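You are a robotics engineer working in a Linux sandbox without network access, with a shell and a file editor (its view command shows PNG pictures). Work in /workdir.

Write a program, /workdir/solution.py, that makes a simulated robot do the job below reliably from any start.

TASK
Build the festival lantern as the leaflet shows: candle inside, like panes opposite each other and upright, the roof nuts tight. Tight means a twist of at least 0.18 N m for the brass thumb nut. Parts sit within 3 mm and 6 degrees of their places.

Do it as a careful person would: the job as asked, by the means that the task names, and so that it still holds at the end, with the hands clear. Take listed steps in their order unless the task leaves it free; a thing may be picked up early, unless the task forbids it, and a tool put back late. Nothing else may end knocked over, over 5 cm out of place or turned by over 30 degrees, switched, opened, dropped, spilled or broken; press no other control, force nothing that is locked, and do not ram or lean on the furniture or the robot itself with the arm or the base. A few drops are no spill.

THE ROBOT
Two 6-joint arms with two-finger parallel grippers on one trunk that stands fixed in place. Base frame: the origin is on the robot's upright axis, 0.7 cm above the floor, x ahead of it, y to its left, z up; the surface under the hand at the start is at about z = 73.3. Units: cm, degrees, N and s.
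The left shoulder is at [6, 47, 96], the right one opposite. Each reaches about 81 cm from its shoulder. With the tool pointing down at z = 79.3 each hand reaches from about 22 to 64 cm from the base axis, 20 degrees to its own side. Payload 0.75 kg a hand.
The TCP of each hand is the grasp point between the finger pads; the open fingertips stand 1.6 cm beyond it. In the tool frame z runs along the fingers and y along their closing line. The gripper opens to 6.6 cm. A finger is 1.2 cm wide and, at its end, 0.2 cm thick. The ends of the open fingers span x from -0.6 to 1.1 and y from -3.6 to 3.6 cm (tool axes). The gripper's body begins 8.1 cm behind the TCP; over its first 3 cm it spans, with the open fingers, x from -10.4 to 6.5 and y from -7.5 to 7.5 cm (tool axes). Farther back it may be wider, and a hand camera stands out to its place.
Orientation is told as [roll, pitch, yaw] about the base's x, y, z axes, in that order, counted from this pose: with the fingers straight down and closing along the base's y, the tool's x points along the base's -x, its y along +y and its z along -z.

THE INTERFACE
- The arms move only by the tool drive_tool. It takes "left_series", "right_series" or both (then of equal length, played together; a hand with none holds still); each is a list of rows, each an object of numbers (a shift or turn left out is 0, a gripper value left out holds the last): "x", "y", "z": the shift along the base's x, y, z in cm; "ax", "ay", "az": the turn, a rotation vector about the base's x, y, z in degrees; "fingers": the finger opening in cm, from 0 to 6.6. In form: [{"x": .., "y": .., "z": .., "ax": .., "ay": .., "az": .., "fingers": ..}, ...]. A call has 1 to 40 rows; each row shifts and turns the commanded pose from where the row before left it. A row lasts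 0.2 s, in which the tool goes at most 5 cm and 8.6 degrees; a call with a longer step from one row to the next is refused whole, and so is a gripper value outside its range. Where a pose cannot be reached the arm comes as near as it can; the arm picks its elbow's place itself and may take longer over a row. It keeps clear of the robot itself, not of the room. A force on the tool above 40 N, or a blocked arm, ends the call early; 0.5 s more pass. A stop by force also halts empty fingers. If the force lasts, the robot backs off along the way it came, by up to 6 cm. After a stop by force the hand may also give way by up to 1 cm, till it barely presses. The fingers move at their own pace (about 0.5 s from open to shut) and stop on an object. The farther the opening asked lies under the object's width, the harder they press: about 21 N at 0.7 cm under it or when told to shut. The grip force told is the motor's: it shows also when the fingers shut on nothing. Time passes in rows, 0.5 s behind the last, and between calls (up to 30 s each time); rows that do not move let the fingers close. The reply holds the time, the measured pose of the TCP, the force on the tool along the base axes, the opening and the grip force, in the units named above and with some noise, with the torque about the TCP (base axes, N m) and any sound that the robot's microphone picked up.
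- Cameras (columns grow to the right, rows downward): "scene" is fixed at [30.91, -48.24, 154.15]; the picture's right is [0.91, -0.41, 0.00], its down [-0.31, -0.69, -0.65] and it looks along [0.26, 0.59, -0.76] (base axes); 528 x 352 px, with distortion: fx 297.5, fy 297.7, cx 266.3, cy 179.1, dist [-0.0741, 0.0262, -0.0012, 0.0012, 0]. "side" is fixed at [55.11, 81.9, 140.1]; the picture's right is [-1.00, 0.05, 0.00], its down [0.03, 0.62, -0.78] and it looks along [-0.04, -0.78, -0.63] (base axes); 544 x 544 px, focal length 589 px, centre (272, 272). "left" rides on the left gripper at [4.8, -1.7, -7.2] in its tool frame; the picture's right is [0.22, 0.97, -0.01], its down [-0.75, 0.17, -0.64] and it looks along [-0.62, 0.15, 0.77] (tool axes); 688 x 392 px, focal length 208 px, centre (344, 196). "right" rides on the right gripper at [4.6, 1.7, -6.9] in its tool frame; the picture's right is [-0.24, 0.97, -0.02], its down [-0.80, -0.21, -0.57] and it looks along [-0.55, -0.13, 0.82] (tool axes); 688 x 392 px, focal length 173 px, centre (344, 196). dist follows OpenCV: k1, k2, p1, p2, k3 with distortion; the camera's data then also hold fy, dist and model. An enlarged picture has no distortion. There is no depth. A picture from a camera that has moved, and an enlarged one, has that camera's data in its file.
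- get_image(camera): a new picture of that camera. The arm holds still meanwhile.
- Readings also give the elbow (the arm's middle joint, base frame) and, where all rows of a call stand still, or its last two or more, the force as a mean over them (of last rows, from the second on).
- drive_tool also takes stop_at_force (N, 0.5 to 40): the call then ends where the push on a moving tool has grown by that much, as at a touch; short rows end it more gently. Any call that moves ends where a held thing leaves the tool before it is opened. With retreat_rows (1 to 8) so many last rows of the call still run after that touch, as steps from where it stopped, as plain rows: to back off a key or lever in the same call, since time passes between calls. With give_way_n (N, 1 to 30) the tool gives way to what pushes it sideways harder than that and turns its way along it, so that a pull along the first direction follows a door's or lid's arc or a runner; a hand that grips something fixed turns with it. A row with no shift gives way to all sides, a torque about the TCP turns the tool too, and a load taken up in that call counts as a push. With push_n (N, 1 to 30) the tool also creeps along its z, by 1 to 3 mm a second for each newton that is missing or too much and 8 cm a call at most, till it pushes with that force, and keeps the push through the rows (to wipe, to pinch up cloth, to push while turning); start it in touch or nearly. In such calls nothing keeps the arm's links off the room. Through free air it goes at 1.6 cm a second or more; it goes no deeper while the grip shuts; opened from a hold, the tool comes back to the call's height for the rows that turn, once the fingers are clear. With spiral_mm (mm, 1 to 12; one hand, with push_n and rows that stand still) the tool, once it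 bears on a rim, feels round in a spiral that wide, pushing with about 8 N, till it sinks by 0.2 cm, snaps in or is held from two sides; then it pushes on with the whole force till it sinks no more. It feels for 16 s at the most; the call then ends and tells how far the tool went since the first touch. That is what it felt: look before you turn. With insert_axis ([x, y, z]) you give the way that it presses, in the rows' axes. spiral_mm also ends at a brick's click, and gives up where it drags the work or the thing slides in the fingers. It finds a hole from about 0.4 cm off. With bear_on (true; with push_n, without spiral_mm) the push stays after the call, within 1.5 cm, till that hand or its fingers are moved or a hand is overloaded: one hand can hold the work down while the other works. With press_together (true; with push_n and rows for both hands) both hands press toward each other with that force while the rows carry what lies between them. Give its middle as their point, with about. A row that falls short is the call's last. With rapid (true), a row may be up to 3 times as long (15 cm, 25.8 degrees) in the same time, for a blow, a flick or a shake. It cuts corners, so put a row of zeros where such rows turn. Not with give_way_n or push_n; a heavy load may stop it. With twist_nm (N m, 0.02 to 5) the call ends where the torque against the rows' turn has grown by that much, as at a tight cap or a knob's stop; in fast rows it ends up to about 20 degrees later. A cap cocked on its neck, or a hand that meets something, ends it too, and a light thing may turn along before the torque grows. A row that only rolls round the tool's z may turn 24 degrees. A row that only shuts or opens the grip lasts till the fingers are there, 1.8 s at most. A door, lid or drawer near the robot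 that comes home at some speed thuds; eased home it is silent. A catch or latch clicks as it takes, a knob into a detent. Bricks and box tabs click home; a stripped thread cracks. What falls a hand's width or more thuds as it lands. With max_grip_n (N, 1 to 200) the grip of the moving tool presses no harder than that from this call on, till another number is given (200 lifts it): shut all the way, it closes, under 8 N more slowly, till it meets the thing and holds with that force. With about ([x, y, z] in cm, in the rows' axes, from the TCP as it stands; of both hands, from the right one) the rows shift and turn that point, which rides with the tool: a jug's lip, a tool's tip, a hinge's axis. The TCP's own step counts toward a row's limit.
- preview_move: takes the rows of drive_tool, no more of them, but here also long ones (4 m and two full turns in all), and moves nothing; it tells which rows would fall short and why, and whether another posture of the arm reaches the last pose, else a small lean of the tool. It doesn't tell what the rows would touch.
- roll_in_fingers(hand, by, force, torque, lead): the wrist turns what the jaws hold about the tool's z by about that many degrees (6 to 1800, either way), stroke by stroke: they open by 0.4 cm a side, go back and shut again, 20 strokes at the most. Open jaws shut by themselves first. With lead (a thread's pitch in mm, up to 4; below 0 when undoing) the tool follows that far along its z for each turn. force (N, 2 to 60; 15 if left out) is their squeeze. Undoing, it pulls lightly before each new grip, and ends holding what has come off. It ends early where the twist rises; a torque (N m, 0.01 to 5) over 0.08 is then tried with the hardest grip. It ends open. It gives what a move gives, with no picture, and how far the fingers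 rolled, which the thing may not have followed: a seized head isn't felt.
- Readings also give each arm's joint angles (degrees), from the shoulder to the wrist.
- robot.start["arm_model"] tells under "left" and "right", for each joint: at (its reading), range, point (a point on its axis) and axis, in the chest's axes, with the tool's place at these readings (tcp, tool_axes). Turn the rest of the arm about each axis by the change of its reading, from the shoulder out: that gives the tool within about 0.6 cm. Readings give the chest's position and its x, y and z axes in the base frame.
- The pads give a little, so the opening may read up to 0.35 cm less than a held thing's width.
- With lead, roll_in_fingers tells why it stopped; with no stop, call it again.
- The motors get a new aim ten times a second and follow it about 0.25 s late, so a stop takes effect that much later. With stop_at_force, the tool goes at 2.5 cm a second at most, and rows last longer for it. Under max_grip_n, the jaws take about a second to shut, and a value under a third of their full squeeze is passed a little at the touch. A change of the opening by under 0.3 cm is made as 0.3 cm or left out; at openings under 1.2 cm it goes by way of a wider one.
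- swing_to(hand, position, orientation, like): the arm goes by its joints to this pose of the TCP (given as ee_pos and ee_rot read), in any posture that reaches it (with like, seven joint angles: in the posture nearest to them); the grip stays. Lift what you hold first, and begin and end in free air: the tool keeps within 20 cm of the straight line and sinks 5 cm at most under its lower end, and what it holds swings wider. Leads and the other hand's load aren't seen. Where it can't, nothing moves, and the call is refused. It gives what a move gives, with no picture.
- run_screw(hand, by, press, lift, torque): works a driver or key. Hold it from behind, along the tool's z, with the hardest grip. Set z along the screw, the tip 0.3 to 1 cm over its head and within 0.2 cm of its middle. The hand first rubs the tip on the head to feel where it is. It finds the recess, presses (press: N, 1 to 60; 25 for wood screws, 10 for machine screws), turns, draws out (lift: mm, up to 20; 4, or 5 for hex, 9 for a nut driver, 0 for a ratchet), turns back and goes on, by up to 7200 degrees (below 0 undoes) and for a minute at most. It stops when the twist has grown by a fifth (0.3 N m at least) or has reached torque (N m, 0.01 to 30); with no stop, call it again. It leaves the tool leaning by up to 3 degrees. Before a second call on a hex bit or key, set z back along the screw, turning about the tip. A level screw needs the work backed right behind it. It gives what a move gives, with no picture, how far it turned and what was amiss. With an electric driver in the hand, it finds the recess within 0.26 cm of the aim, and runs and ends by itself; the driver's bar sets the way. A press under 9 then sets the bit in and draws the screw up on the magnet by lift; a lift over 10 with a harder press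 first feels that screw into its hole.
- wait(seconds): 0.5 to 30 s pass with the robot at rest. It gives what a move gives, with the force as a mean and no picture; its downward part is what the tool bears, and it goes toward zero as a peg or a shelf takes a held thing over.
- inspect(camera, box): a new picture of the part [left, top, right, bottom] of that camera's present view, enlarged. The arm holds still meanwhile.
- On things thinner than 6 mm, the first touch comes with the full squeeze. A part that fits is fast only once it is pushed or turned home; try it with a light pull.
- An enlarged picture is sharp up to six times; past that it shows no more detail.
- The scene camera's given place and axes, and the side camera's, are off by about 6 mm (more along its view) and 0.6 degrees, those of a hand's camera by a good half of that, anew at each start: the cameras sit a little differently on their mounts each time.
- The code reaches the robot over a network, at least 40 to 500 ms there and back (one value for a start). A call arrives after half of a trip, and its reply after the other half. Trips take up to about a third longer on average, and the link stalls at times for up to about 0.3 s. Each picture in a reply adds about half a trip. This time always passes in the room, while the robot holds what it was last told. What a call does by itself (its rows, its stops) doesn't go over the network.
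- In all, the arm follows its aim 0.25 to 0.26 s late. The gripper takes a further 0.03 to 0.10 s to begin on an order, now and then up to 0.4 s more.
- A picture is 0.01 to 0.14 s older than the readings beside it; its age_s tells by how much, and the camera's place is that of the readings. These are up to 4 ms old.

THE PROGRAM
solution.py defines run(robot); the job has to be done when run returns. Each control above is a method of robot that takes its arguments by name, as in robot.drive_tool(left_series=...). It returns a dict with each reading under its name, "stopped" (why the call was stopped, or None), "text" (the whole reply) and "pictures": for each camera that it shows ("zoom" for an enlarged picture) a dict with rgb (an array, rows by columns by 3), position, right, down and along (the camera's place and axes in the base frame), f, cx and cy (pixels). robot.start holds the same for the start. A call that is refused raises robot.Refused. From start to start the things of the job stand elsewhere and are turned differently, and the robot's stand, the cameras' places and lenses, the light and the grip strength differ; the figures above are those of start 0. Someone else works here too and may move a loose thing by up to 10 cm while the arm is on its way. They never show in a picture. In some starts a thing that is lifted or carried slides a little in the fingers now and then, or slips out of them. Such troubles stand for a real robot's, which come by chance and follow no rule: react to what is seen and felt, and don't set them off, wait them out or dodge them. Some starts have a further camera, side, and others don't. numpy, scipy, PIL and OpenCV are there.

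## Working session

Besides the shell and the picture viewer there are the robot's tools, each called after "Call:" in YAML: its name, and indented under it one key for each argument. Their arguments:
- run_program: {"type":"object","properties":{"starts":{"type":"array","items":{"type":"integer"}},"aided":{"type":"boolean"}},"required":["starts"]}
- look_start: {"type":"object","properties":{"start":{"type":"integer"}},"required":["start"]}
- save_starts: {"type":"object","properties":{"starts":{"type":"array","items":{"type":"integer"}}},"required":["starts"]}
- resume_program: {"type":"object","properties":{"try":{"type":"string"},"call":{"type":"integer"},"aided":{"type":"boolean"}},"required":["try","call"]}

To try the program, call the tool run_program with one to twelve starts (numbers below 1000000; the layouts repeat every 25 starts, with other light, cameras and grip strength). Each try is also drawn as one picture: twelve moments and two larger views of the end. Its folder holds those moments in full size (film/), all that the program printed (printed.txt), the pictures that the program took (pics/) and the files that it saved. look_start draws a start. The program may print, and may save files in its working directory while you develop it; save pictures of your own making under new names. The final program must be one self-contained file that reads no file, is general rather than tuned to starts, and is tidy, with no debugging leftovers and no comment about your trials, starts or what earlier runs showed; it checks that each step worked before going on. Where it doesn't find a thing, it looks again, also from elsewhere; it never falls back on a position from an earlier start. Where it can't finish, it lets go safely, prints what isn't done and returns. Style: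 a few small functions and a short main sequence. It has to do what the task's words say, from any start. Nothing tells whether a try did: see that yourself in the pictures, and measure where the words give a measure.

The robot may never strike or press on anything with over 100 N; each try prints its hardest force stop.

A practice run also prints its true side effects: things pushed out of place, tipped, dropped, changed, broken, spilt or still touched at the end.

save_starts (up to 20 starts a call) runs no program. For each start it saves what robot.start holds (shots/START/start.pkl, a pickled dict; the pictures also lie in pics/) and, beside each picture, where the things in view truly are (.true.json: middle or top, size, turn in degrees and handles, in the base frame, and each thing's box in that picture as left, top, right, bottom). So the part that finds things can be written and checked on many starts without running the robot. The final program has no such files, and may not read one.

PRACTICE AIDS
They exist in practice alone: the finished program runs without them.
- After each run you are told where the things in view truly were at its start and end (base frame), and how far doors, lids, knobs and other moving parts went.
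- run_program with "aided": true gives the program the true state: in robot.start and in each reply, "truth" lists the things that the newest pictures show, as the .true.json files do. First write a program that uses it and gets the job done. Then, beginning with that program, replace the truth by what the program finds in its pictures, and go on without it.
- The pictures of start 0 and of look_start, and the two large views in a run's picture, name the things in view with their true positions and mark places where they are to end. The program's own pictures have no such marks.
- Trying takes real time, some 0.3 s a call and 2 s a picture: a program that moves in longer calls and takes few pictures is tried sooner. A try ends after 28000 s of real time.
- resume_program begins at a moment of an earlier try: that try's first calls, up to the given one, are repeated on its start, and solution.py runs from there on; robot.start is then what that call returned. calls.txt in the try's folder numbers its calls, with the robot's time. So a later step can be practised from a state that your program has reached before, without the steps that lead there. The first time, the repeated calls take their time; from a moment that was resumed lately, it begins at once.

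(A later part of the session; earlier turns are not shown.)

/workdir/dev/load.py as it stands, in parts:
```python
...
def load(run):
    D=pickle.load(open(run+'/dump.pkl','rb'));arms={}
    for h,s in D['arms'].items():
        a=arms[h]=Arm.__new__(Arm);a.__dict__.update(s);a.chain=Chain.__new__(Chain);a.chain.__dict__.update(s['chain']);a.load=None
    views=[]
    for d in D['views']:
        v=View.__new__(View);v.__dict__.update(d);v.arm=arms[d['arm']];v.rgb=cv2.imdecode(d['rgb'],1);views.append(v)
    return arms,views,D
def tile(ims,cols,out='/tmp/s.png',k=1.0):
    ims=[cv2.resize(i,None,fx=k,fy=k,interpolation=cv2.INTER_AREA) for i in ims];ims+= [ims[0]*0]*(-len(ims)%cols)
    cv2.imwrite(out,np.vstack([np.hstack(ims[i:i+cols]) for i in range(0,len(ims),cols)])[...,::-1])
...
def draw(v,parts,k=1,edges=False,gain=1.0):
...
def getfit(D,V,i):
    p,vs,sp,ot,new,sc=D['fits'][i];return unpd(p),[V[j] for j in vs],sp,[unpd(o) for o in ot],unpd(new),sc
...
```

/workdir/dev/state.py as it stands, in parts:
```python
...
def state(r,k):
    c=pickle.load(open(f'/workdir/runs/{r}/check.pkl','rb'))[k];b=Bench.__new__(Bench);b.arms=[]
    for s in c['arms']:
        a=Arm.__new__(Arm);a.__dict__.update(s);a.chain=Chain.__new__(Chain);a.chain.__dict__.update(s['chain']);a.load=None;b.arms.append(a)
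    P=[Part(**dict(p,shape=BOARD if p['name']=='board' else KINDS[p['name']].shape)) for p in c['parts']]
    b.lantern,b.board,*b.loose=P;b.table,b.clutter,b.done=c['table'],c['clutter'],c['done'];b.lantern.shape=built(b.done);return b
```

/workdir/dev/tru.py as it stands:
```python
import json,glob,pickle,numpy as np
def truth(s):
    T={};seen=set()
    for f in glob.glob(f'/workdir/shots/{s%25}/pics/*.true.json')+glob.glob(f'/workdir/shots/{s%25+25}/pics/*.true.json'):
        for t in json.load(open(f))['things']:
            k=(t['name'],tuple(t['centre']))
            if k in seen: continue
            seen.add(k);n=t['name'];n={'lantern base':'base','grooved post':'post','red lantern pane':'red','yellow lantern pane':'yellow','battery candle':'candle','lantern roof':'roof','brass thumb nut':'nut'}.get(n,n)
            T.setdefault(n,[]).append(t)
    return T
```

```bash
cd /workdir && grep -n "plan post" runs/049_start56/debug.txt; awk '/plan post/{f=1} f' runs/049_start56/debug.txt | sed -n 1,90p | cut -c1-150
```

```text
367:plan post left [59.7  48.84] cost 18.23 lean 15.00 [ 2.73 30.2  84.26 -2.27 47.87 12.37] [-66.96  41.58  61.63  12.14  63.54 -47.12]
plan post left [59.7  48.84] cost 18.23 lean 15.00 [ 2.73 30.2  84.26 -2.27 47.87 12.37] [-66.96  41.58  61.63  12.14  63.54 -47.12]
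    . t440.9 r n9 [29.55  3.51 95.31] lag[-0.02  1.44 -0.95 -0.08  0.26  0.06] gap 5.70 0N F[-3.8, -7.3, -1.2] T0.02  
    . t446.8 r n26 [ 29.91 -44.16 102.89] lag[ 0.23  0.28  1.28 -0.11 -1.11  0.42] gap 6.60 0N F[2.7, 0.1, 2.4] T0.01  
    . t452.9 l n27 [54.39 44.24 94.79] lag[ 0.32  0.44 -0.23  0.08 -0.33 -0.2 ] gap 6.60 0N F[-4.4, 0.6, -0.4] T-0.03  
    . view 54 left f=779
    . t455.1 l n6 [59.76 48.63 94.89] lag[ 0.16  0.46 -0.51  0.27  0.16 -0.03] gap 6.60 0N F[-5.1, -1.0, 0.2] T-0.02  
    . view 55 left f=739
    . fit 43
    . fit 44
  measure post 0.87 [ 0.08 -0.01 -0.27 -0.01  0.02  0.5 ] [59.77 48.82 75.4 ]
    . t458.1 l n8 [59.98 48.77 90.16] lag[ 0.02  0.51  0.77  0.09 -0.39  0.03] gap 4.10 0N F[0.3, 0.4, 1.6] T-0.02  
    . view 56 left f=580
    . fit 45
    . fit 46
  measure post 0.88 [ 0.03  0.01 -0.   -0.02 -0.   -0.18] [59.81 48.83 75.4 ]
    . t460.3 l n5 [60.01 48.77 88.93] lag[ 0.13  0.51  0.72 -0.21 -0.33  0.51] gap 4.10 0N F[0.7, -0.5, 1.1] T-0.02  
    . t462.0 l n5 [59.94 48.81 88.21] lag[ 0.11  0.76  0.43 -0.27 -0.18  0.46] gap 4.10 0N F[1.1, -0.1, 1.8] T0.02  
    . t463.7 l n5 [59.97 48.8  87.36] lag[ 0.11  0.54  0.52 -0.32 -0.14  0.51] gap 4.10 0N F[0.6, 1.0, 1.5] T0.01  
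    . t465.1 l n4 [59.85 48.71 86.89] lag[ 0.14  0.71  0.3  -0.02 -0.23 -0.16] gap 4.10 0N F[1.1, -0.3, 0.9] T-0.02  
  at grasp [-0.08 -0.09 -0.04 -0.02  0.18 -0.29] 0.90
    . t466.2 l n1 [59.9  48.66 86.86] lag[ 0.05  0.73  0.16  0.33  0.21 -0.36] gap 2.23 33N F[0.6, 0.3, 3.2] T-0.05  
  grip post 2.23 2.31
    . t468.1 l n6 [59.84 48.64 89.08] lag[ 0.07 -0.97 -0.44 -0.07  0.16 -0.08] gap 2.23 33N F[0.7, 0.3, -3.4] T0.01  
    . t469.0 l n1 [59.84 48.64 89.08] lag[ 0.04 -0.87 -0.41 -0.01  0.14 -0.09] gap 2.23 33N F[1.2, 1.1, -3.0] T0.03  
  grip post 2.23 2.31
    . t472.2 l n13 [ 59.73  48.69 105.49] lag[-0.13  1.38 -1.27  0.22  0.84 -0.49] gap 2.23 33N F[-5.7, -1.1, -3.3] T0.00  
    . t478.7 l n29 [ 32.79  -3.73 105.32] lag[-0.32 -0.18  1.29  0.28 -1.   -0.61] gap 2.23 32N F[0.0, -0.4, -0.1] T-0.03  
    . t480.2 l n4 [ 32.78  -3.68 104.49] lag[-0.3  -0.67 -0.42  0.24  0.32 -0.39] gap 2.23 33N F[4.8, -10.8, 1.4] T0.02  
    . t481.9 l n5 [ 32.77  -3.96 103.26] lag[-0.16 -0.71 -0.07  0.22  0.28 -0.21] gap 2.23 33N F[4.6, -10.4, 2.7] T-0.04  
    . t483.4 l n4 [ 32.83  -4.18 103.22] lag[-0.05  0.45  0.64  0.22 -0.38  0.07] gap 2.23 33N F[-3.0, 8.4, -3.7] T-0.01  
    . t489.9 r n29 [ 35.65 -25.27 109.89] lag[ 0.15  0.49 -0.02  0.54  0.26 -0.39] gap 6.60 0N F[-3.5, -1.8, -2.2] T-0.02  
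    . view 57 right f=648
    . view 58 right f=733
    . t494.4 r n17 [  6.83 -13.9  109.23] lag[-0.16  0.86 -0.65 -0.2   0.22  0.13] gap 6.60 0N F[1.1, -2.1, -2.8] T0.04  
    . view 59 right f=616
    . view 60 right f=755
    . fit 47
    . fit 48
  measure base 0.51 [-0.03 -0.    0.02  0.14 -0.07  0.  ] [29.55  3.44 74.5 ]
    . fit 49
    . fit 50
  measure post 0.68 [-0.54  0.71 -0.35  2.87  0.93 -0.3 ] [32.49 -3.34 91.4 ]
  seen [-0.2   0.74 14.6   2.61  0.01 -0.25]
    . t497.6 l n6 [ 32.9   -4.38 102.68] lag[ 0.31 -1.09  0.72 -0.35 -0.61 -0.12] gap 2.23 33N F[3.0, -7.4, 0.6] T0.02  
   down 14.22 [-0.13  0.11 14.04] 0.60
    . t499.1 l n4 [ 33.04  -4.35 102.39] lag[-0.   -0.76  0.14  0.15 -0.03 -0.1 ] gap 2.23 33N F[5.3, -9.3, 1.8] T0.02  
   down 13.92 [-0.06  0.04 13.75] 1.80
    . t500.6 l n4 [ 33.04  -4.3  102.24] lag[-0.17 -0.52 -0.05  0.23  0.07 -0.18] gap 2.23 34N F[4.6, -9.7, 2.4] T0.00  
   down 13.62 [-0.01  0.07 13.59] 2.40
    . t502.1 l n4 [ 33.07  -4.29 101.81] lag[-0.13  0.12 -0.45  0.06  0.38 -0.09] gap 2.23 33N F[3.1, -8.8, 4.0] T-0.02  
   down 13.32 [ 0.04  0.09 13.17] 4.00
    . t503.5 l n4 [ 33.04  -4.26 101.81] lag[-0.11  0.94 -0.29 -0.02  0.24 -0.26] gap 2.23 32N F[-2.0, 3.8, 1.5] T-0.01  
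   down 12.95 [ 0.03  0.07 13.17] 1.50
    . t505.2 l n5 [ 33.15  -4.32 101.8 ] lag[-0.1   1.42  0.22 -0.21  0.19 -0.47] gap 2.23 32N F[-3.1, 4.8, 5.7] T-0.04  
   down 12.49 [ 0.24 -0.07 13.15] 5.70
    . t507.3 l n7 [ 33.09  -4.41 103.96] lag[-0.13  1.25 -1.2   0.06  0.96  0.33] gap 2.23 34N F[-3.3, 7.5, -3.3] T0.06  
    . t508.8 l n4 [ 33.13  -4.4  103.03] lag[-0.16 -0.68 -0.08  0.12  0.32  0.11] gap 2.23 33N F[4.4, -9.8, 3.5] T-0.01  
    . view 61 right f=613
    . view 62 right f=767
    . t513.4 r n17 [ 35.35 -25.23 109.87] lag[-0.13  0.74 -0.44  0.2   0.08 -0.26] gap 6.60 0N F[-2.9, -0.5, -0.6] T-0.01  
    . view 63 right f=647
    . view 64 right f=741
    . fit 51
    . fit 52
  measure base 0.54 [ 0.01  0.   -0.01  0.16 -0.06  0.04] [29.56  3.44 74.48]
    . fit 53
    . fit 54
  measure post 0.74 [-0.33  0.17 -0.17 -0.32  0.99 -0.18] [32.53 -3.8  91.01]
  seen [-0.18  0.27 14.24  0.14  1.12 -0.07]
    . t516.6 l n5 [ 33.04  -4.51 103.06] lag[-0.15 -0.34  0.34  0.2  -0.48 -0.3 ] gap 2.23 33N F[-1.5, 3.4, -3.2] T-0.03  
   down 14.22 [-0.08  0.2  14.26] -3.20
    . t518.0 l n4 [ 33.06  -4.6  102.64] lag[-0.02 -0.55 -0.11 -0.01  0.13 -0.06] gap 2.23 33N F[4.8, -9.5, 2.4] T0.02  
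   down 13.92 [-0.    0.06 13.85] 2.40
    . t519.5 l n4 [ 33.09  -4.62 102.36] lag[ 0.06 -0.41 -0.14 -0.2   0.24 -0.23] gap 2.23 33N F[2.1, -5.4, -0.4] T0.02  
   down 13.62 [ 0.04  0.03 13.56] -0.40
    . t521.0 l n4 [ 33.12  -4.72 101.82] lag[ 0.08 -0.41 -0.17 -0.27  0.5   0.23] gap 2.23 33N F[2.4, -7.5, 2.1] T0.02  
   down 13.32 [ 0.07 -0.08 13.02] 2.10
    . t522.4 l n4 [ 33.1   -4.71 101.82] lag[ 0.1  -0.87  0.73 -0.19 -0.22  0.26] gap 2.23 33N F[4.6, -9.6, 2.1] T0.05  
   down 12.95 [ 0.04 -0.09 13.02] 2.10
    . t524.1 l n5 [ 33.09  -4.73 101.83] lag[ 0.09 -0.82  1.5  -0.13 -0.72 -0.13] gap 2.23 33N F[4.1, -8.4, 3.6] T-0.01  
   down 12.49 [ 0.06 -0.16 13.02] 3.60
    . t526.0 l n6 [ 33.15  -4.71 101.83] lag[ 0.02 -0.05  1.1  -0.07 -0.22 -0.07] gap 2.23 33N F[1.7, -4.0, 4.4] T0.01  
   down 11.91 [ 0.18 -0.32 13.02] 4.40
    . t528.0 l n7 [ 33.13  -4.7  104.27] lag[-0.06  1.05 -0.55  0.01  0.57  0.3 ] gap 2.23 33N F[-3.6, 8.7, -4.0] T0.00  
    . t529.7 l n5 [ 33.09  -4.63 103.29] lag[-0.05 -0.18 -1.11 -0.01  0.96  0.1 ] gap 2.23 33N F[3.9, -10.1, 3.2] T-0.01  
    . view 65 right f=647
    . view 66 right f=746
    . t534.3 r n17 [  7.43 -13.26 108.63] lag[ 0.04  0.65 -0.44 -0.5   0.28  0.44] gap 6.60 0N F[0.8, -3.1, -2.3] T0.02  
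    . view 67 right f=601
    . view 68 right f=750
```

```bash
cd /workdir && cat dev/state.py; cat dev/inslog.py; awk '/plan post/{f=1} f' runs/049_start56/debug.txt | grep -v "^    \." | awk '/seen/{print last; print} {last=$0} /measure post|stock|WIDE/{print}' | cut -c1-150 | sed -n 1,70p
```

```text
exec(open('/workdir/dev/load.py').read())
def state(r,k):
    c=pickle.load(open(f'/workdir/runs/{r}/check.pkl','rb'))[k];b=Bench.__new__(Bench);b.arms=[]
    for s in c['arms']:
        a=Arm.__new__(Arm);a.__dict__.update(s);a.chain=Chain.__new__(Chain);a.chain.__dict__.update(s['chain']);a.load=None;b.arms.append(a)
    P=[Part(**dict(p,shape=BOARD if p['name']=='board' else KINDS[p['name']].shape)) for p in c['parts']]
    b.lantern,b.board,*b.loose=P;b.table,b.clutter,b.done=c['table'],c['clutter'],c['done'];b.lantern.shape=built(b.done);return b
# usage: inslog.py RUN STEP N  -> the first N insertion attempts of a step
import sys,re
r,k,N=sys.argv[1],sys.argv[2],int(sys.argv[3]);on=False;n=0
for l in open(f'/workdir/runs/{r}/debug.txt'):
    w=l.split()
    if not w: continue
    num=lambda: [float(x) for x in l[l.index('[')+1:l.index(']')].split()]
    if l.startswith('== step'): on=w[2]==k
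    if not on: continue
    if w[0]=='plan': print(l.strip()[:200])
    if w[:2]==['.','fit']: f=w[2]
    elif w[:2]==['measure','base']: b=num();ba=w[2]
    elif w[0]=='measure': m=num();ma=re.search(r' 0(\.\d\d) ',l).group(1)
    if w[0]=='seen':
        n+=1
        if n<=N: print('\n f%s base %s %.2f %.2f %.2f r%.1f %.1f %.1f load %s %.2f %.2f %.2f r%.1f %.1f %.1f |'%(f,ba,*b,ma,*m),end='')
    if w[0]=='down' and n<=N: v=num();print(' (%.2f %.2f %.1f %.0f)'%(*v,float(w[-1])),end='')
print()
  measure post 0.87 [ 0.08 -0.01 -0.27 -0.01  0.02  0.5 ] [59.77 48.82 75.4 ]
  measure post 0.88 [ 0.03  0.01 -0.   -0.02 -0.   -0.18] [59.81 48.83 75.4 ]
  measure post 0.68 [-0.54  0.71 -0.35  2.87  0.93 -0.3 ] [32.49 -3.34 91.4 ]
  measure post 0.68 [-0.54  0.71 -0.35  2.87  0.93 -0.3 ] [32.49 -3.34 91.4 ]
  seen [-0.2   0.74 14.6   2.61  0.01 -0.25]
  measure post 0.74 [-0.33  0.17 -0.17 -0.32  0.99 -0.18] [32.53 -3.8  91.01]
  measure post 0.74 [-0.33  0.17 -0.17 -0.32  0.99 -0.18] [32.53 -3.8  91.01]
  seen [-0.18  0.27 14.24  0.14  1.12 -0.07]
  measure post 0.76 [-0.17  0.09 -0.08 -0.14  0.57 -0.19] [32.62 -3.94 91.18]
  measure post 0.76 [-0.17  0.09 -0.08 -0.14  0.57 -0.19] [32.62 -3.94 91.18]
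  seen [-0.09  0.14 14.4  -0.06  0.48 -0.18]
  measure post 0.75 [-0.01 -0.07 -0.01 -0.6  -0.27 -0.08] [32.76 -4.28 91.25]
  measure post 0.75 [-0.01 -0.07 -0.01 -0.6  -0.27 -0.08] [32.76 -4.28 91.25]
  seen [ 0.04 -0.19 14.5  -0.27  0.   -0.05]
  measure post 0.75 [ 0.04 -0.    0.08 -0.25 -0.26 -0.07] [32.73 -4.08 91.95]
  measure post 0.75 [ 0.04 -0.    0.08 -0.25 -0.26 -0.07] [32.73 -4.08 91.95]
  seen [ 0.02 -0.01 15.2  -0.59 -0.14  0.09]
  measure post 0.74 [-0.15  0.12 -0.16  0.36  0.43 -0.06] [32.5  -4.04 91.72]
  measure post 0.74 [-0.15  0.12 -0.16  0.36  0.43 -0.06] [32.5  -4.04 91.72]
  seen [-0.19  0.03 14.94 -0.12  0.06  0.01]
  measure post 0.76 [ 0.09 -0.14  0.14 -0.81 -0.42 -0.01] [32.8  -4.22 91.69]
  measure post 0.76 [ 0.09 -0.14  0.14 -0.81 -0.42 -0.01] [32.8  -4.22 91.69]
  seen [ 0.1  -0.15 14.94 -1.71 -0.59 -0.17]
  measure post 0.74 [-0.03  0.08  0.01  0.24  0.34 -0.05] [32.57 -3.8  91.41]
  measure post 0.74 [-0.03  0.08  0.01  0.24  0.34 -0.05] [32.57 -3.8  91.41]
  seen [-0.15  0.25 14.66 -0.24 -0.08 -0.02]
stock 1.05 [('base', [29.6, 3.5, 74.5]), ('board', [52.2, 37.7, 74.6]), ('roof', [64.1, -13.6, 74.4]), ('red pane', [43.2, 32.3, 75.7]), ('red pane', 
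  measure post 0.74 [-0.07 -0.47  0.32 -2.5   0.11  0.24] [32.46 -4.43 91.32]
  measure post 0.74 [-0.07 -0.47  0.32 -2.5   0.11  0.24] [32.46 -4.43 91.32]
  seen [-0.25 -0.34 14.53 -2.84  0.74 -0.1 ]
  measure post 0.74 [-0.03  0.06 -0.02 -0.05 -0.01 -0.  ] [32.73 -3.98 91.65]
  measure post 0.74 [-0.03  0.06 -0.02 -0.05 -0.01 -0.  ] [32.73 -3.98 91.65]
  seen [ 0.01  0.07 14.86 -1.3  -0.62  0.01]
  measure post 0.71 [-0.11  0.02 -0.   -0.02  0.33 -0.09] [32.58 -3.97 91.38]
  measure post 0.71 [-0.11  0.02 -0.   -0.02  0.33 -0.09] [32.58 -3.97 91.38]
  seen [-0.14  0.11 14.59 -1.67 -0.51  0.21]
  measure post 0.73 [-0.03 -0.02 -0.06 -0.07  0.15 -0.02] [32.72 -4.19 91.44]
  measure post 0.73 [-0.03 -0.02 -0.06 -0.07  0.15 -0.02] [32.72 -4.19 91.44]
  seen [ 0.02 -0.09 14.66 -1.56 -0.68  0.33]
  measure post 0.71 [-0.04 -0.04  0.01 -0.1   0.06 -0.19] [32.74 -3.96 91.46]
  measure post 0.71 [-0.04 -0.04  0.01 -0.1   0.06 -0.19] [32.74 -3.96 91.46]
  seen [ 0.03  0.11 14.69 -1.65 -0.81 -0.  ]
  measure post 0.71 [-0.03  0.03  0.05  0.01  0.31  0.17] [32.63 -4.04 91.48]
  measure post 0.71 [-0.03  0.03  0.05  0.01  0.31  0.17] [32.63 -4.04 91.48]
  seen [-0.07  0.04 14.7  -1.59 -0.72  0.16]
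  measure post 0.72 [-0.04  0.01 -0.03 -0.04  0.12 -0.02] [32.78 -4.12 91.25]
  measure post 0.72 [-0.04  0.01 -0.03 -0.04  0.12 -0.02] [32.78 -4.12 91.25]
  seen [ 0.08 -0.04 14.48 -1.8  -0.83  0.12]
  measure post 0.71 [ 0.01 -0.    0.04  0.03  0.06  0.04] [32.66 -4.01 91.84]
  measure post 0.71 [ 0.01 -0.    0.04  0.03  0.06  0.04] [32.66 -4.01 91.84]
  seen [-0.05  0.06 15.05 -1.1  -0.62 -0.31]
stock 1.05 [('base', [29.6, 3.4, 74.5]), ('board', [52.2, 37.7, 74.6]), ('roof', [64.1, -13.6, 74.4]), ('red pane', [43.2, 32.3, 75.7]), ('red pane', 
  measure post 0.72 [-0.4  -0.02  0.01  0.02  2.1   0.02] [32.5  -4.07 91.5 ]
  measure post 0.72 [-0.4  -0.02  0.01  0.02  2.1   0.02] [32.5  -4.07 91.5 ]
  seen [-0.19  0.06 14.7  -0.55  1.34 -0.03]
  measure post 0.75 [0.   0.01 0.01 0.05 0.14 0.01] [32.69 -4.26 91.79]
  measure post 0.75 [0.   0.01 0.01 0.05 0.14 0.01] [32.69 -4.26 91.79]
  seen [-0.02 -0.14 15.   -0.52 -0.07  0.06]
  measure post 0.73 [ 0.04 -0.02  0.02 -0.04  0.01 -0.02] [32.76 -4.33 91.79]
  measure post 0.73 [ 0.04 -0.02  0.02 -0.04  0.01 -0.02] [32.76 -4.33 91.79]
  seen [ 0.05 -0.24 15.01 -0.61 -0.22  0.05]
  measure post 0.72 [-0.1   0.01 -0.01  0.02  0.3  -0.01] [32.6  -4.35 91.95]
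  measure post 0.72 [-0.1   0.01 -0.01  0.02  0.3  -0.01] [32.6  -4.35 91.95]
  seen [-0.11 -0.26 15.17 -0.67  0.    0.11]
  measure post 0.72 [-0.03  0.03 -0.03  0.08  0.06  0.05] [32.84 -3.98 91.35]
  measure post 0.72 [-0.03  0.03 -0.03  0.08  0.06  0.05] [32.84 -3.98 91.35]
  seen [ 0.13  0.1  14.57  0.13 -0.06 -0.27]
  measure post 0.73 [ 0.02 -0.03 -0.02 -0.2  -0.01  0.02] [32.57 -4.27 91.54]
  measure post 0.73 [ 0.02 -0.03 -0.02 -0.2  -0.01  0.02] [32.57 -4.27 91.54]
  seen [-0.13 -0.19 14.79 -0.48  0.07 -0.01]
```

```bash
cd /workdir && cat src/d_shapes.py src/e_fit.py
```

```text
# ---------------------------------------------------------------- shapes

def box(x, y=None):
    return np.array([(1, -1), (1, 1), (-1, 1), (-1, -1)]) * (x, x if y is None else y)


def disc(radius, sides=24, phase=0.0):
    angles = (np.arange(sides) + phase) * 2 * np.pi / sides
    return radius * np.c_[np.cos(angles), np.sin(angles)]


class Solid:
    """A body spanned by outlines at rising heights.

    Its `edges` are rows of: point, direction, the normals of the two faces that meet there.
    Its `planes` bound its convex hull; a hollow one is a bore, which hides nothing.
    """

    def __init__(self, *levels, at=(0, 0), hollow=False, spacing=0.4):
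        rings = np.array([np.c_[outline + np.array(at), np.full(len(outline), z)] for outline, z in levels])
        rings = rings[:, ::-1] if hollow else rings
        ahead = np.roll(rings, -1, 1)
        sides = unit(np.cross(ahead[:-1] - rings[:-1], rings[1:] - rings[:-1]))
        up = np.broadcast_to([0.0, 0, 1], sides[:1].shape)
        faces = np.concatenate([-up, sides, up])
        across = np.stack([rings, ahead, faces[:-1], faces[1:]], 2).reshape(-1, 4, 3)
        along = np.stack([rings[:-1], rings[1:], np.roll(sides, 1, 1), sides], 2).reshape(-1, 4, 3)
        edges = []
        for a, b, first, second in across[-len(rings[0]):] if hollow else np.concatenate([across, along]):
            count = max(1, round(length(b - a) / spacing))
            edges += [(a + (b - a) * (k + 0.5) / count, unit(b - a), first, second) for k in range(count)]
        self.edges, self.corners = np.array(edges), rings.reshape(-1, 3)
        self.planes = None if hollow else np.unique(ConvexHull(self.corners).equations.round(5), axis=0)


class Shape:
    """Solids that look the same after a turn by `period` (0 if round) and have a telling rim at the height `rim`."""

    def __init__(self, *solids, rim=0.0, period=0):
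        self.rim, self.period = rim, period
        self.edges = np.concatenate([solid.edges for solid in solids])
        self.corners = np.concatenate([solid.corners for solid in solids])
        self.hulls = [solid.planes for solid in solids if solid.planes is not None]
        self.height, self.radius = self.corners[:, 2].max(), length(self.corners[:, :2]).max()

    def joined(self, other, at):
        """This shape with another one built on at the given pose."""
        both, edges = copy.copy(self), other.edges @ at[:3, :3].T
        edges[:, 0] += at[:3, 3]
        both.edges, both.corners = np.r_[self.edges, edges], np.r_[self.corners, carry(at, other.corners)]
        both.hulls = self.hulls + [planes @ inverse(at) for planes in other.hulls]
        return both

    def clearance(self, placed, points):
        """About how far the nearest of the points lies outside this shape, so placed."""
        local = carry(inverse(placed), points).T
        return min((planes[:, :3] @ local + planes[:, 3:]).max(0).min(initial=99) for planes in self.hulls)

    def hides(self, placed, eye, points, margin=-0.03):
        """Which points this shape, so placed, hides from the eye."""
        eye, points = carry(inverse(placed), eye), carry(inverse(placed), points)
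        hidden = np.zeros(len(points), bool)
        for planes in self.hulls:
            rates = planes[:, :3] @ (points - eye).T + 1e-9
            crossings = (margin - planes @ np.r_[eye, 1])[:, None] / rates
            hidden |= np.where(rates < 0, crossings, 0).max(0) < np.where(rates > 0, crossings, 1).min(0)
        return hidden


# The parts at their usual size; the lantern's scale is measured.
RODS, FLOOR, POST_HEIGHT, EAVES, SLOTS = box(5.5), 2.2, 11.5, 0.6, (-9, -3, 3, 9)
GROOVED = np.concatenate([np.array([(1.1, -1.1), (1.1, -0.25), (0.7, -0.25), (0.7, 0.25), (1.1, 0.25)])
                          @ pose(turn=(0, 0, -angle))[:2, :2] for angle in range(0, 360, 90)])
BASE = Shape(Solid((box(7.8), 0), (box(7.8), 1.1), (box(7.2), FLOOR)),
             Solid((disc(2.42), FLOOR), (disc(2.42), 3.1)), Solid((disc(2.12), FLOOR), (disc(2.12), 3.1), hollow=True),
             *[Solid((box(0.4), FLOOR), (box(0.4), 12.85), (box(0.27), 13.5), at=rod) for rod in RODS],
             *[Solid((disc(0.3, 12), 13.5), (disc(0.3, 12), 15.05), (disc(0.21, 12), 15.2), at=rod, spacing=0.15)
               for rod in RODS], rim=FLOOR, period=90)
POST = Shape(Solid((GROOVED, 0), (GROOVED, POST_HEIGHT), spacing=0.2),
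             Solid((box(0.43), 0), (box(0.43), POST_HEIGHT), hollow=True, spacing=0.2), rim=POST_HEIGHT, period=90)
PANE = Shape(Solid((box(4.72, 0.2), 0), (box(4.72, 0.2), 11.4), spacing=0.2), rim=11.4, period=180)
CANDLE = Shape(Solid((disc(1.88, 32), 0), (disc(1.88, 32), 5.5)),
               Solid((disc(0.3, 12), 5.5), (disc(0.43, 12), 6.2), (disc(0.08, 12), 7.3)), rim=5.5)
ROOF = Shape(Solid((box(7.8), 0), (box(7.8), EAVES)),
             *[Solid((disc(0.37, 12), 0), (disc(0.37, 12), EAVES), at=rod, hollow=True) for rod in RODS],
             Solid((disc(4.1, 8, 0.5), EAVES), (disc(4.1, 8, 0.5), 0.87)),
             Solid((disc(1.12), 3.85), (disc(1.12), 5.45), (disc(0.98), 5.75), (disc(0.6), 5.95), (disc(0.1), 6)),
             rim=EAVES, period=90)
NUT = Shape(Solid((disc(1.25, 32), 0), (disc(1.25, 32), 1.2), (disc(0.6, 32), 1.72), (disc(0.1, 32), 1.85)), rim=1.2)
BOARD = Shape(Solid((box(11.5, 12), 0), (box(11.5, 12), 1)),
              *[Solid((box(5.3, 0.35), 1), (box(5.3, 0.35), 2.5), at=(4.5, slot + side))
                for slot in SLOTS for side in (-0.6, 0.6)], rim=1, period=360)
FINGER = Shape(Solid((box(1.87, 0.9) + (0, 1.35), -3.4), (box(0.5, 0.05) + (0.37, 0.05), 1.55)),
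               Solid((box(3.5, 2.5) + (-1, 3), -9), (box(2.65, 1.1) + (0.15, 1.65), -5), (box(2.3, 1) + (0.3, 1.45), -3.8)))
WRIST = Shape(Solid((box(9, 8) - (2, 0), -20), (box(9, 8) - (2, 0), -8)),
              Solid((box(2.5, 4.3) + (5, 0), -8), (box(2.5, 4.3) + (5, 0), -5.3)))
STAND_EDGE = np.linspace((18, -60, 83), (18, 60, 83), 240)  # the front of the slab that carries the arms


# ---------------------------------------------------------------- fitting shapes to pictures

@dataclass(eq=False)
class Part:
    """A thing of the job; its pose is that of the middle of its foot."""

    name: str
    shape: Shape
    pose: np.ndarray
    scale: float = 1.0
    pivot: np.ndarray = field(default_factory=pose)
    origin: np.ndarray = None

    @property
    def placed(self):
        return self.pose * [self.scale, self.scale, self.scale, 1]

    def changed(self, step):
        """Shifted, turned and grown by the seven numbers of the step, which count in the pivot's axes."""
        change = self.pivot @ pose(step[:3], step[3:6]) @ inverse(self.pivot)
        return replace(self, pose=self.pose @ change, scale=self.scale + step[6])

    @property
    def corners(self):
        return carry(self.placed, self.shape.corners)

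    @property
    def points(self):
        return carry(self.placed, self.shape.edges[::2, 0])

    @property
    def spot(self):
        return self.pose[:2, 3]

    def excludes(self, other):
        """Whether this part leaves the other no room to stand; the board may lie under any part."""
        foot = (*other.spot, self.pose[2, 3] + 0.3)
        return other.shape is not BOARD and self.shape.clearance(self.placed, [foot]) < 1.1


def finger_poses(gap):
    return [np.diag([1, side, 1, 1]) @ pose((0, gap / 2, 0)) for side in (1, -1)]


def behind_fingers(view, points):
    return np.any([FINGER.hides(view.tool @ finger, view.camera[:3, 3], points, 0.1)
                   for finger in finger_poses(view.gap)], axis=0)


class Outline:
    """The edges of a part that one view can show, and how they move in its picture with a step of the part."""

    def __init__(self, part, view, others, most):
        eye, chance = view.camera[:3, 3], np.random.default_rng(0)
        point, direction, first, second = part.shape.edges.transpose(1, 0, 2)
        sight = unit(carry(inverse(part.placed), eye) - point)
        facing = np.sort([(first * sight).sum(1), (second * sight).sum(1)], axis=0)
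        seen = (facing[1] > 0) & ((facing[0] < 0) | ((first * second).sum(1) < 0.75))
        world = carry(part.placed, point)
        seen &= view.shows(view.project(world)) & (length(np.cross(sight, direction)) > chance.random(len(seen)))
        seen[seen] = ~behind_fingers(view, world[seen])
        for other in [part, *others]:
            seen[seen] = ~other.shape.hides(other.placed, eye, world[seen])
        chosen = chance.permutation(np.flatnonzero(seen))[:most]
        self.view, self.pixel = view, length(world[chosen] - eye) / view.focal
        self.pixels, self.slopes = slopes(lambda step: view.project(carry(part.changed(step).placed, point[chosen])),
                                          np.zeros(7))
        ahead = view.project(carry(part.placed, (point + 0.01 * direction)[chosen]))
        self.normals = unit(ahead - self.pixels)[:, ::-1] * (1, -1)

    def match(self, steps, tolerance):
        """After each step, for each edge: the way to the picture's nearest like edge, its slopes, and how it fits."""
        pixels = self.pixels[:, None] + (self.slopes @ steps.T).transpose(0, 2, 1)
        normals = np.broadcast_to(self.normals[:, None], pixels.shape)
        tree, marked = self.view.edges
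        apart, nearest = tree.query(self.view.keyed(pixels, normals), eps=0.3)
        width = np.maximum(tolerance / self.pixel, 0.7)[:, None]
        across = ((tree.data[nearest, :2] - pixels) * normals).sum(2) / width
        loose = apart / (2 * width + self.view.focal / 250)
        rates = np.einsum("nk,nkj->nj", self.normals, self.slopes) / width
        return across, rates, marked[nearest] / (1 + across ** 2 + loose ** 4)


def polish(outlines, steps, centre, spread, tolerances):
    """Lets the steps lay the outlines on the pictures' edges; gives the best one and the share of edges it meets."""
    for tolerance in tolerances:
        across, rates, fits = map(np.concatenate, zip(*(outline.match(steps, tolerance) for outline in outlines)))
        best = np.argsort(-fits.sum(0))[:1 + len(steps) // 2]
        weighted = (0.3 * fits.T[best, None]) ** 2 * rates.T
        pull = weighted @ across.T[best, :, None] + ((centre - steps[best]) / spread ** 2)[..., None]
        steps = steps[best] + np.linalg.solve(weighted @ rates + np.diag(spread ** -2), pull)[..., 0]
    return steps[0], fits[:, best[0]].sum() / (len(fits) + 5)


def fit(part, views, spread, others=(), tries=300):
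    """The part as the views show it, within about `spread` of its present pose, and the share of its edges seen."""
    spread, centre = np.maximum(spread, 1e-4), np.zeros(7)
    others = [other for other in others if other is not part]
    for most, count, reach, tolerances in [(300, tries, 1, (0.3, 0.25, 0.2, 0.15, 0.1, 0.07, 0.05, 0.05)),
                                           (600, tries // 8, 0.4, (0.15, 0.1, 0.07, 0.05, 0.05)),
                                           (2000, 1, 0, (0.06, 0.04, 0.03, 0.03, 0.05))]:
        outlines = [Outline(part, view, others, most // len(views)) for view in views]
        steps = np.random.default_rng(0).uniform(-reach, reach, (count, 7)) * spread
        step, agreement = polish(outlines, steps * np.tanh(np.arange(count) / 5)[:, None], centre, spread, tolerances)
        part, centre = part.changed(step), centre - step
    return part, agreement
```

```bash
cd /workdir && cat dev/load.py; python3 dev/inslog.py 049_start56 1 40 | cut -c1-330
```

```text
import sys,pickle,os;sys.path.insert(0,'/workdir/dev')
from tru import truth
import glob
for f in sorted(glob.glob('/workdir/src/*.py')): exec(compile(open(f).read(),f,'exec'))
np.set_printoptions(suppress=True,precision=2,linewidth=200)
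DEBUG=print
def TRACE(*a): pass
def load(run):
    D=pickle.load(open(run+'/dump.pkl','rb'));arms={}
    for h,s in D['arms'].items():
        a=arms[h]=Arm.__new__(Arm);a.__dict__.update(s);a.chain=Chain.__new__(Chain);a.chain.__dict__.update(s['chain']);a.load=None
    views=[]
    for d in D['views']:
        v=View.__new__(View);v.__dict__.update(d);v.arm=arms[d['arm']];v.rgb=cv2.imdecode(d['rgb'],1);views.append(v)
    return arms,views,D
def tile(ims,cols,out='/tmp/s.png',k=1.0):
    ims=[cv2.resize(i,None,fx=k,fy=k,interpolation=cv2.INTER_AREA) for i in ims];ims+= [ims[0]*0]*(-len(ims)%cols)
    cv2.imwrite(out,np.vstack([np.hstack(ims[i:i+cols]) for i in range(0,len(ims),cols)])[...,::-1])
def lab(v,im=None):
    im=v.rgb.copy() if im is None else im;cv2.putText(im,str(v.n),(5,22),0,.8,(0,255,0),2);return im
def draw(v,parts,k=1,edges=False,gain=1.0):
    im=cv2.resize(cv2.convertScaleAbs(v.rgb,alpha=gain),None,fx=k,fy=k,interpolation=cv2.INTER_CUBIC)
    if edges:
        for (x,y),m in zip(v.edges[0].data[:,:2],v.edges[1]): im[min(int((y+.5)*k),im.shape[0]-1),min(int((x+.5)*k),im.shape[1]-1)]=(0,255*m,255)
    for p in parts:
        o=Outline(p,v,[q for q in parts if q is not p],3000)
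        if len(o.pixels):
          for (x,y),w in zip(o.pixels,o.match(np.zeros((1,7)),.06)[2][:,0]): cv2.circle(im,(int(((x+.5)*k-.5)*16),int(((y+.5)*k-.5)*16)),16,(0,255,0) if w>.4 else (255,0,255),-1,cv2.LINE_AA,4)
    return lab(v,im)
def tp(t): return upright(np.array(t['centre'])-[0,0,t['size'][2]/2],t['yaw'])
def loadc(run,s,flip=False):
    arms,V,D=load(run);E,X=pickle.load(open(f'/workdir/cal/{s}.pkl','rb'))
    for h,a in arms.items():
        if flip: a.chain=Chain(pickle.load(open(f'/workdir/shots/{s}/start.pkl','rb')),h)
        a.correct(E[h])
    for v in V:
        if flip and v.arm.side=='left': v.angles=v.angles*[-1,1,1,-1,1,-1]
        v.camera=v.arm.camera(v.angles)
    return arms,V,X
def unpd(d):
    sh=Shape.__new__(Shape);sh.__dict__.update(d['shape'])
    for S in (BASE,POST,PANE,CANDLE,ROOF,NUT):
        if S.corners.shape==sh.corners.shape and np.allclose(S.corners,sh.corners,atol=.2): sh=S
    return Part(**dict(d,shape=sh))
def getfit(D,V,i):
    p,vs,sp,ot,new,sc=D['fits'][i];return unpd(p),[V[j] for j in vs],sp,[unpd(o) for o in ot],unpd(new),sc
def draw1(v,p,others,k=1.5,gain=1.5,edges=False):
    im=cv2.resize(cv2.convertScaleAbs(v.rgb,alpha=gain),None,fx=k,fy=k,interpolation=cv2.INTER_CUBIC)
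    if edges:
        for (x,y),m in zip(v.edges[0].data[:,:2],v.edges[1]): im[min(int((y+.5)*k),im.shape[0]-1),min(int((x+.5)*k),im.shape[1]-1)]=(0,255*m,255)
    o=Outline(p,v,others,3000)
    if len(o.pixels):
        for (x,y),w in zip(o.pixels,o.match(np.zeros((1,7)),.06)[2][:,0]): cv2.circle(im,(int(((x+.5)*k-.5)*16),int(((y+.5)*k-.5)*16)),20,(0,255,0) if w>.4 else (255,0,255),-1,cv2.LINE_AA,4)
    return lab(v,cv2.resize(im,(int(688*k),int(392*k))))
plan post left [59.7  48.84] cost 18.23 lean 15.00 [ 2.73 30.2  84.26 -2.27 47.87 12.37] [-66.96  41.58  61.63  12.14  63.54 -47.12]

 f50 base 0.51 -0.03 -0.00 0.02 r0.1 -0.1 0.0 load .68 -0.54 0.71 -0.35 r2.9 0.9 -0.3 | (-0.13 0.11 14.0 1) (-0.06 0.04 13.8 2) (-0.01 0.07 13.6 2) (0.04 0.09 13.2 4) (0.03 0.07 13.2 2) (0.24 -0.07 13.2 6)
 f54 base 0.54 0.01 0.00 -0.01 r0.2 -0.1 0.0 load .74 -0.33 0.17 -0.17 r-0.3 1.0 -0.2 | (-0.08 0.20 14.3 -3) (-0.00 0.06 13.8 2) (0.04 0.03 13.6 -0) (0.07 -0.08 13.0 2) (0.04 -0.09 13.0 2) (0.06 -0.16 13.0 4) (0.18 -0.32 13.0 4)
 f58 base 0.54 -0.00 -0.01 0.00 r0.2 -0.0 -0.0 load .76 -0.17 0.09 -0.08 r-0.1 0.6 -0.2 | (0.01 0.13 14.4 -3) (-0.02 0.09 14.0 0) (0.05 -0.05 13.7 2) (0.09 0.02 13.1 2) (0.03 -0.05 12.9 0) (0.04 -0.14 12.9 5)
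 f62 base 0.53 0.02 -0.00 -0.03 r0.1 -0.1 -0.0 load .75 -0.01 -0.07 -0.01 r-0.6 -0.3 -0.1 | (-0.12 0.05 14.1 2) (-0.03 -0.02 13.7 2) (-0.06 0.05 13.5 2) (-0.06 0.11 13.4 -0) (0.02 0.01 12.9 5)
 f66 base 0.51 -0.02 0.02 -0.01 r0.1 -0.1 -0.0 load .75 0.04 -0.00 0.08 r-0.2 -0.3 -0.1 | (0.02 0.17 13.7 -0) (0.04 0.01 13.8 2) (0.05 0.03 13.5 3) (-0.05 0.01 13.1 -0) (0.02 0.01 13.0 2) (0.01 -0.04 13.0 5)
 f70 base 0.52 -0.01 -0.01 0.03 r0.1 -0.0 0.0 load .74 -0.15 0.12 -0.16 r0.4 0.4 -0.1 | (0.04 0.07 13.8 3) (0.09 0.09 13.9 -2) (-0.00 0.10 13.6 -0) (-0.00 0.06 13.4 1) (-0.05 0.07 13.0 -1) (-0.02 0.03 12.8 4) (0.03 -0.04 12.8 7)
 f74 base 0.53 0.01 0.01 -0.02 r0.2 -0.1 -0.0 load .76 0.09 -0.14 0.14 r-0.8 -0.4 -0.0 | (0.11 -0.06 14.6 -3) (0.06 -0.07 14.2 0) (-0.11 0.09 13.3 1) (-0.15 0.07 13.0 2) (-0.15 0.09 13.0 0) (-0.09 -0.07 13.0 2) (-0.07 -0.08 13.0 8)
 f78 base 0.52 0.00 0.02 0.00 r0.2 -0.1 0.0 load .74 -0.03 0.08 0.01 r0.2 0.3 -0.1 | (-0.04 -0.18 14.5 -4) (-0.17 0.11 13.2 2) (-0.01 -0.03 14.1 2) (-0.08 0.02 13.4 -4) (0.04 -0.16 13.1 3) (0.05 -0.14 13.0 3) (0.25 -0.26 13.0 3)
```

```bash
cd /workdir && export OMP_NUM_THREADS=1 && python3 - <<'E'
exec(open('dev/state.py').read())
arms,V,D=load('runs/049_start56')
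ims=[]
for f in (62,70):
    p,vs,sp,ot,new,sc=getfit(D,V,f-1)
    b=getfit(D,V,f-3)[4]
    for v in (vs[1],vs[3]):
        ims.append(draw(v,[new,b],k=1.3,gain=2.0)); 
        ims.append(cv2.resize(cv2.convertScaleAbs(v.rgb,alpha=2.0),None,fx=1.3,fy=1.3))
    break
tile(ims,2)
E
```

```text
(no output)
```

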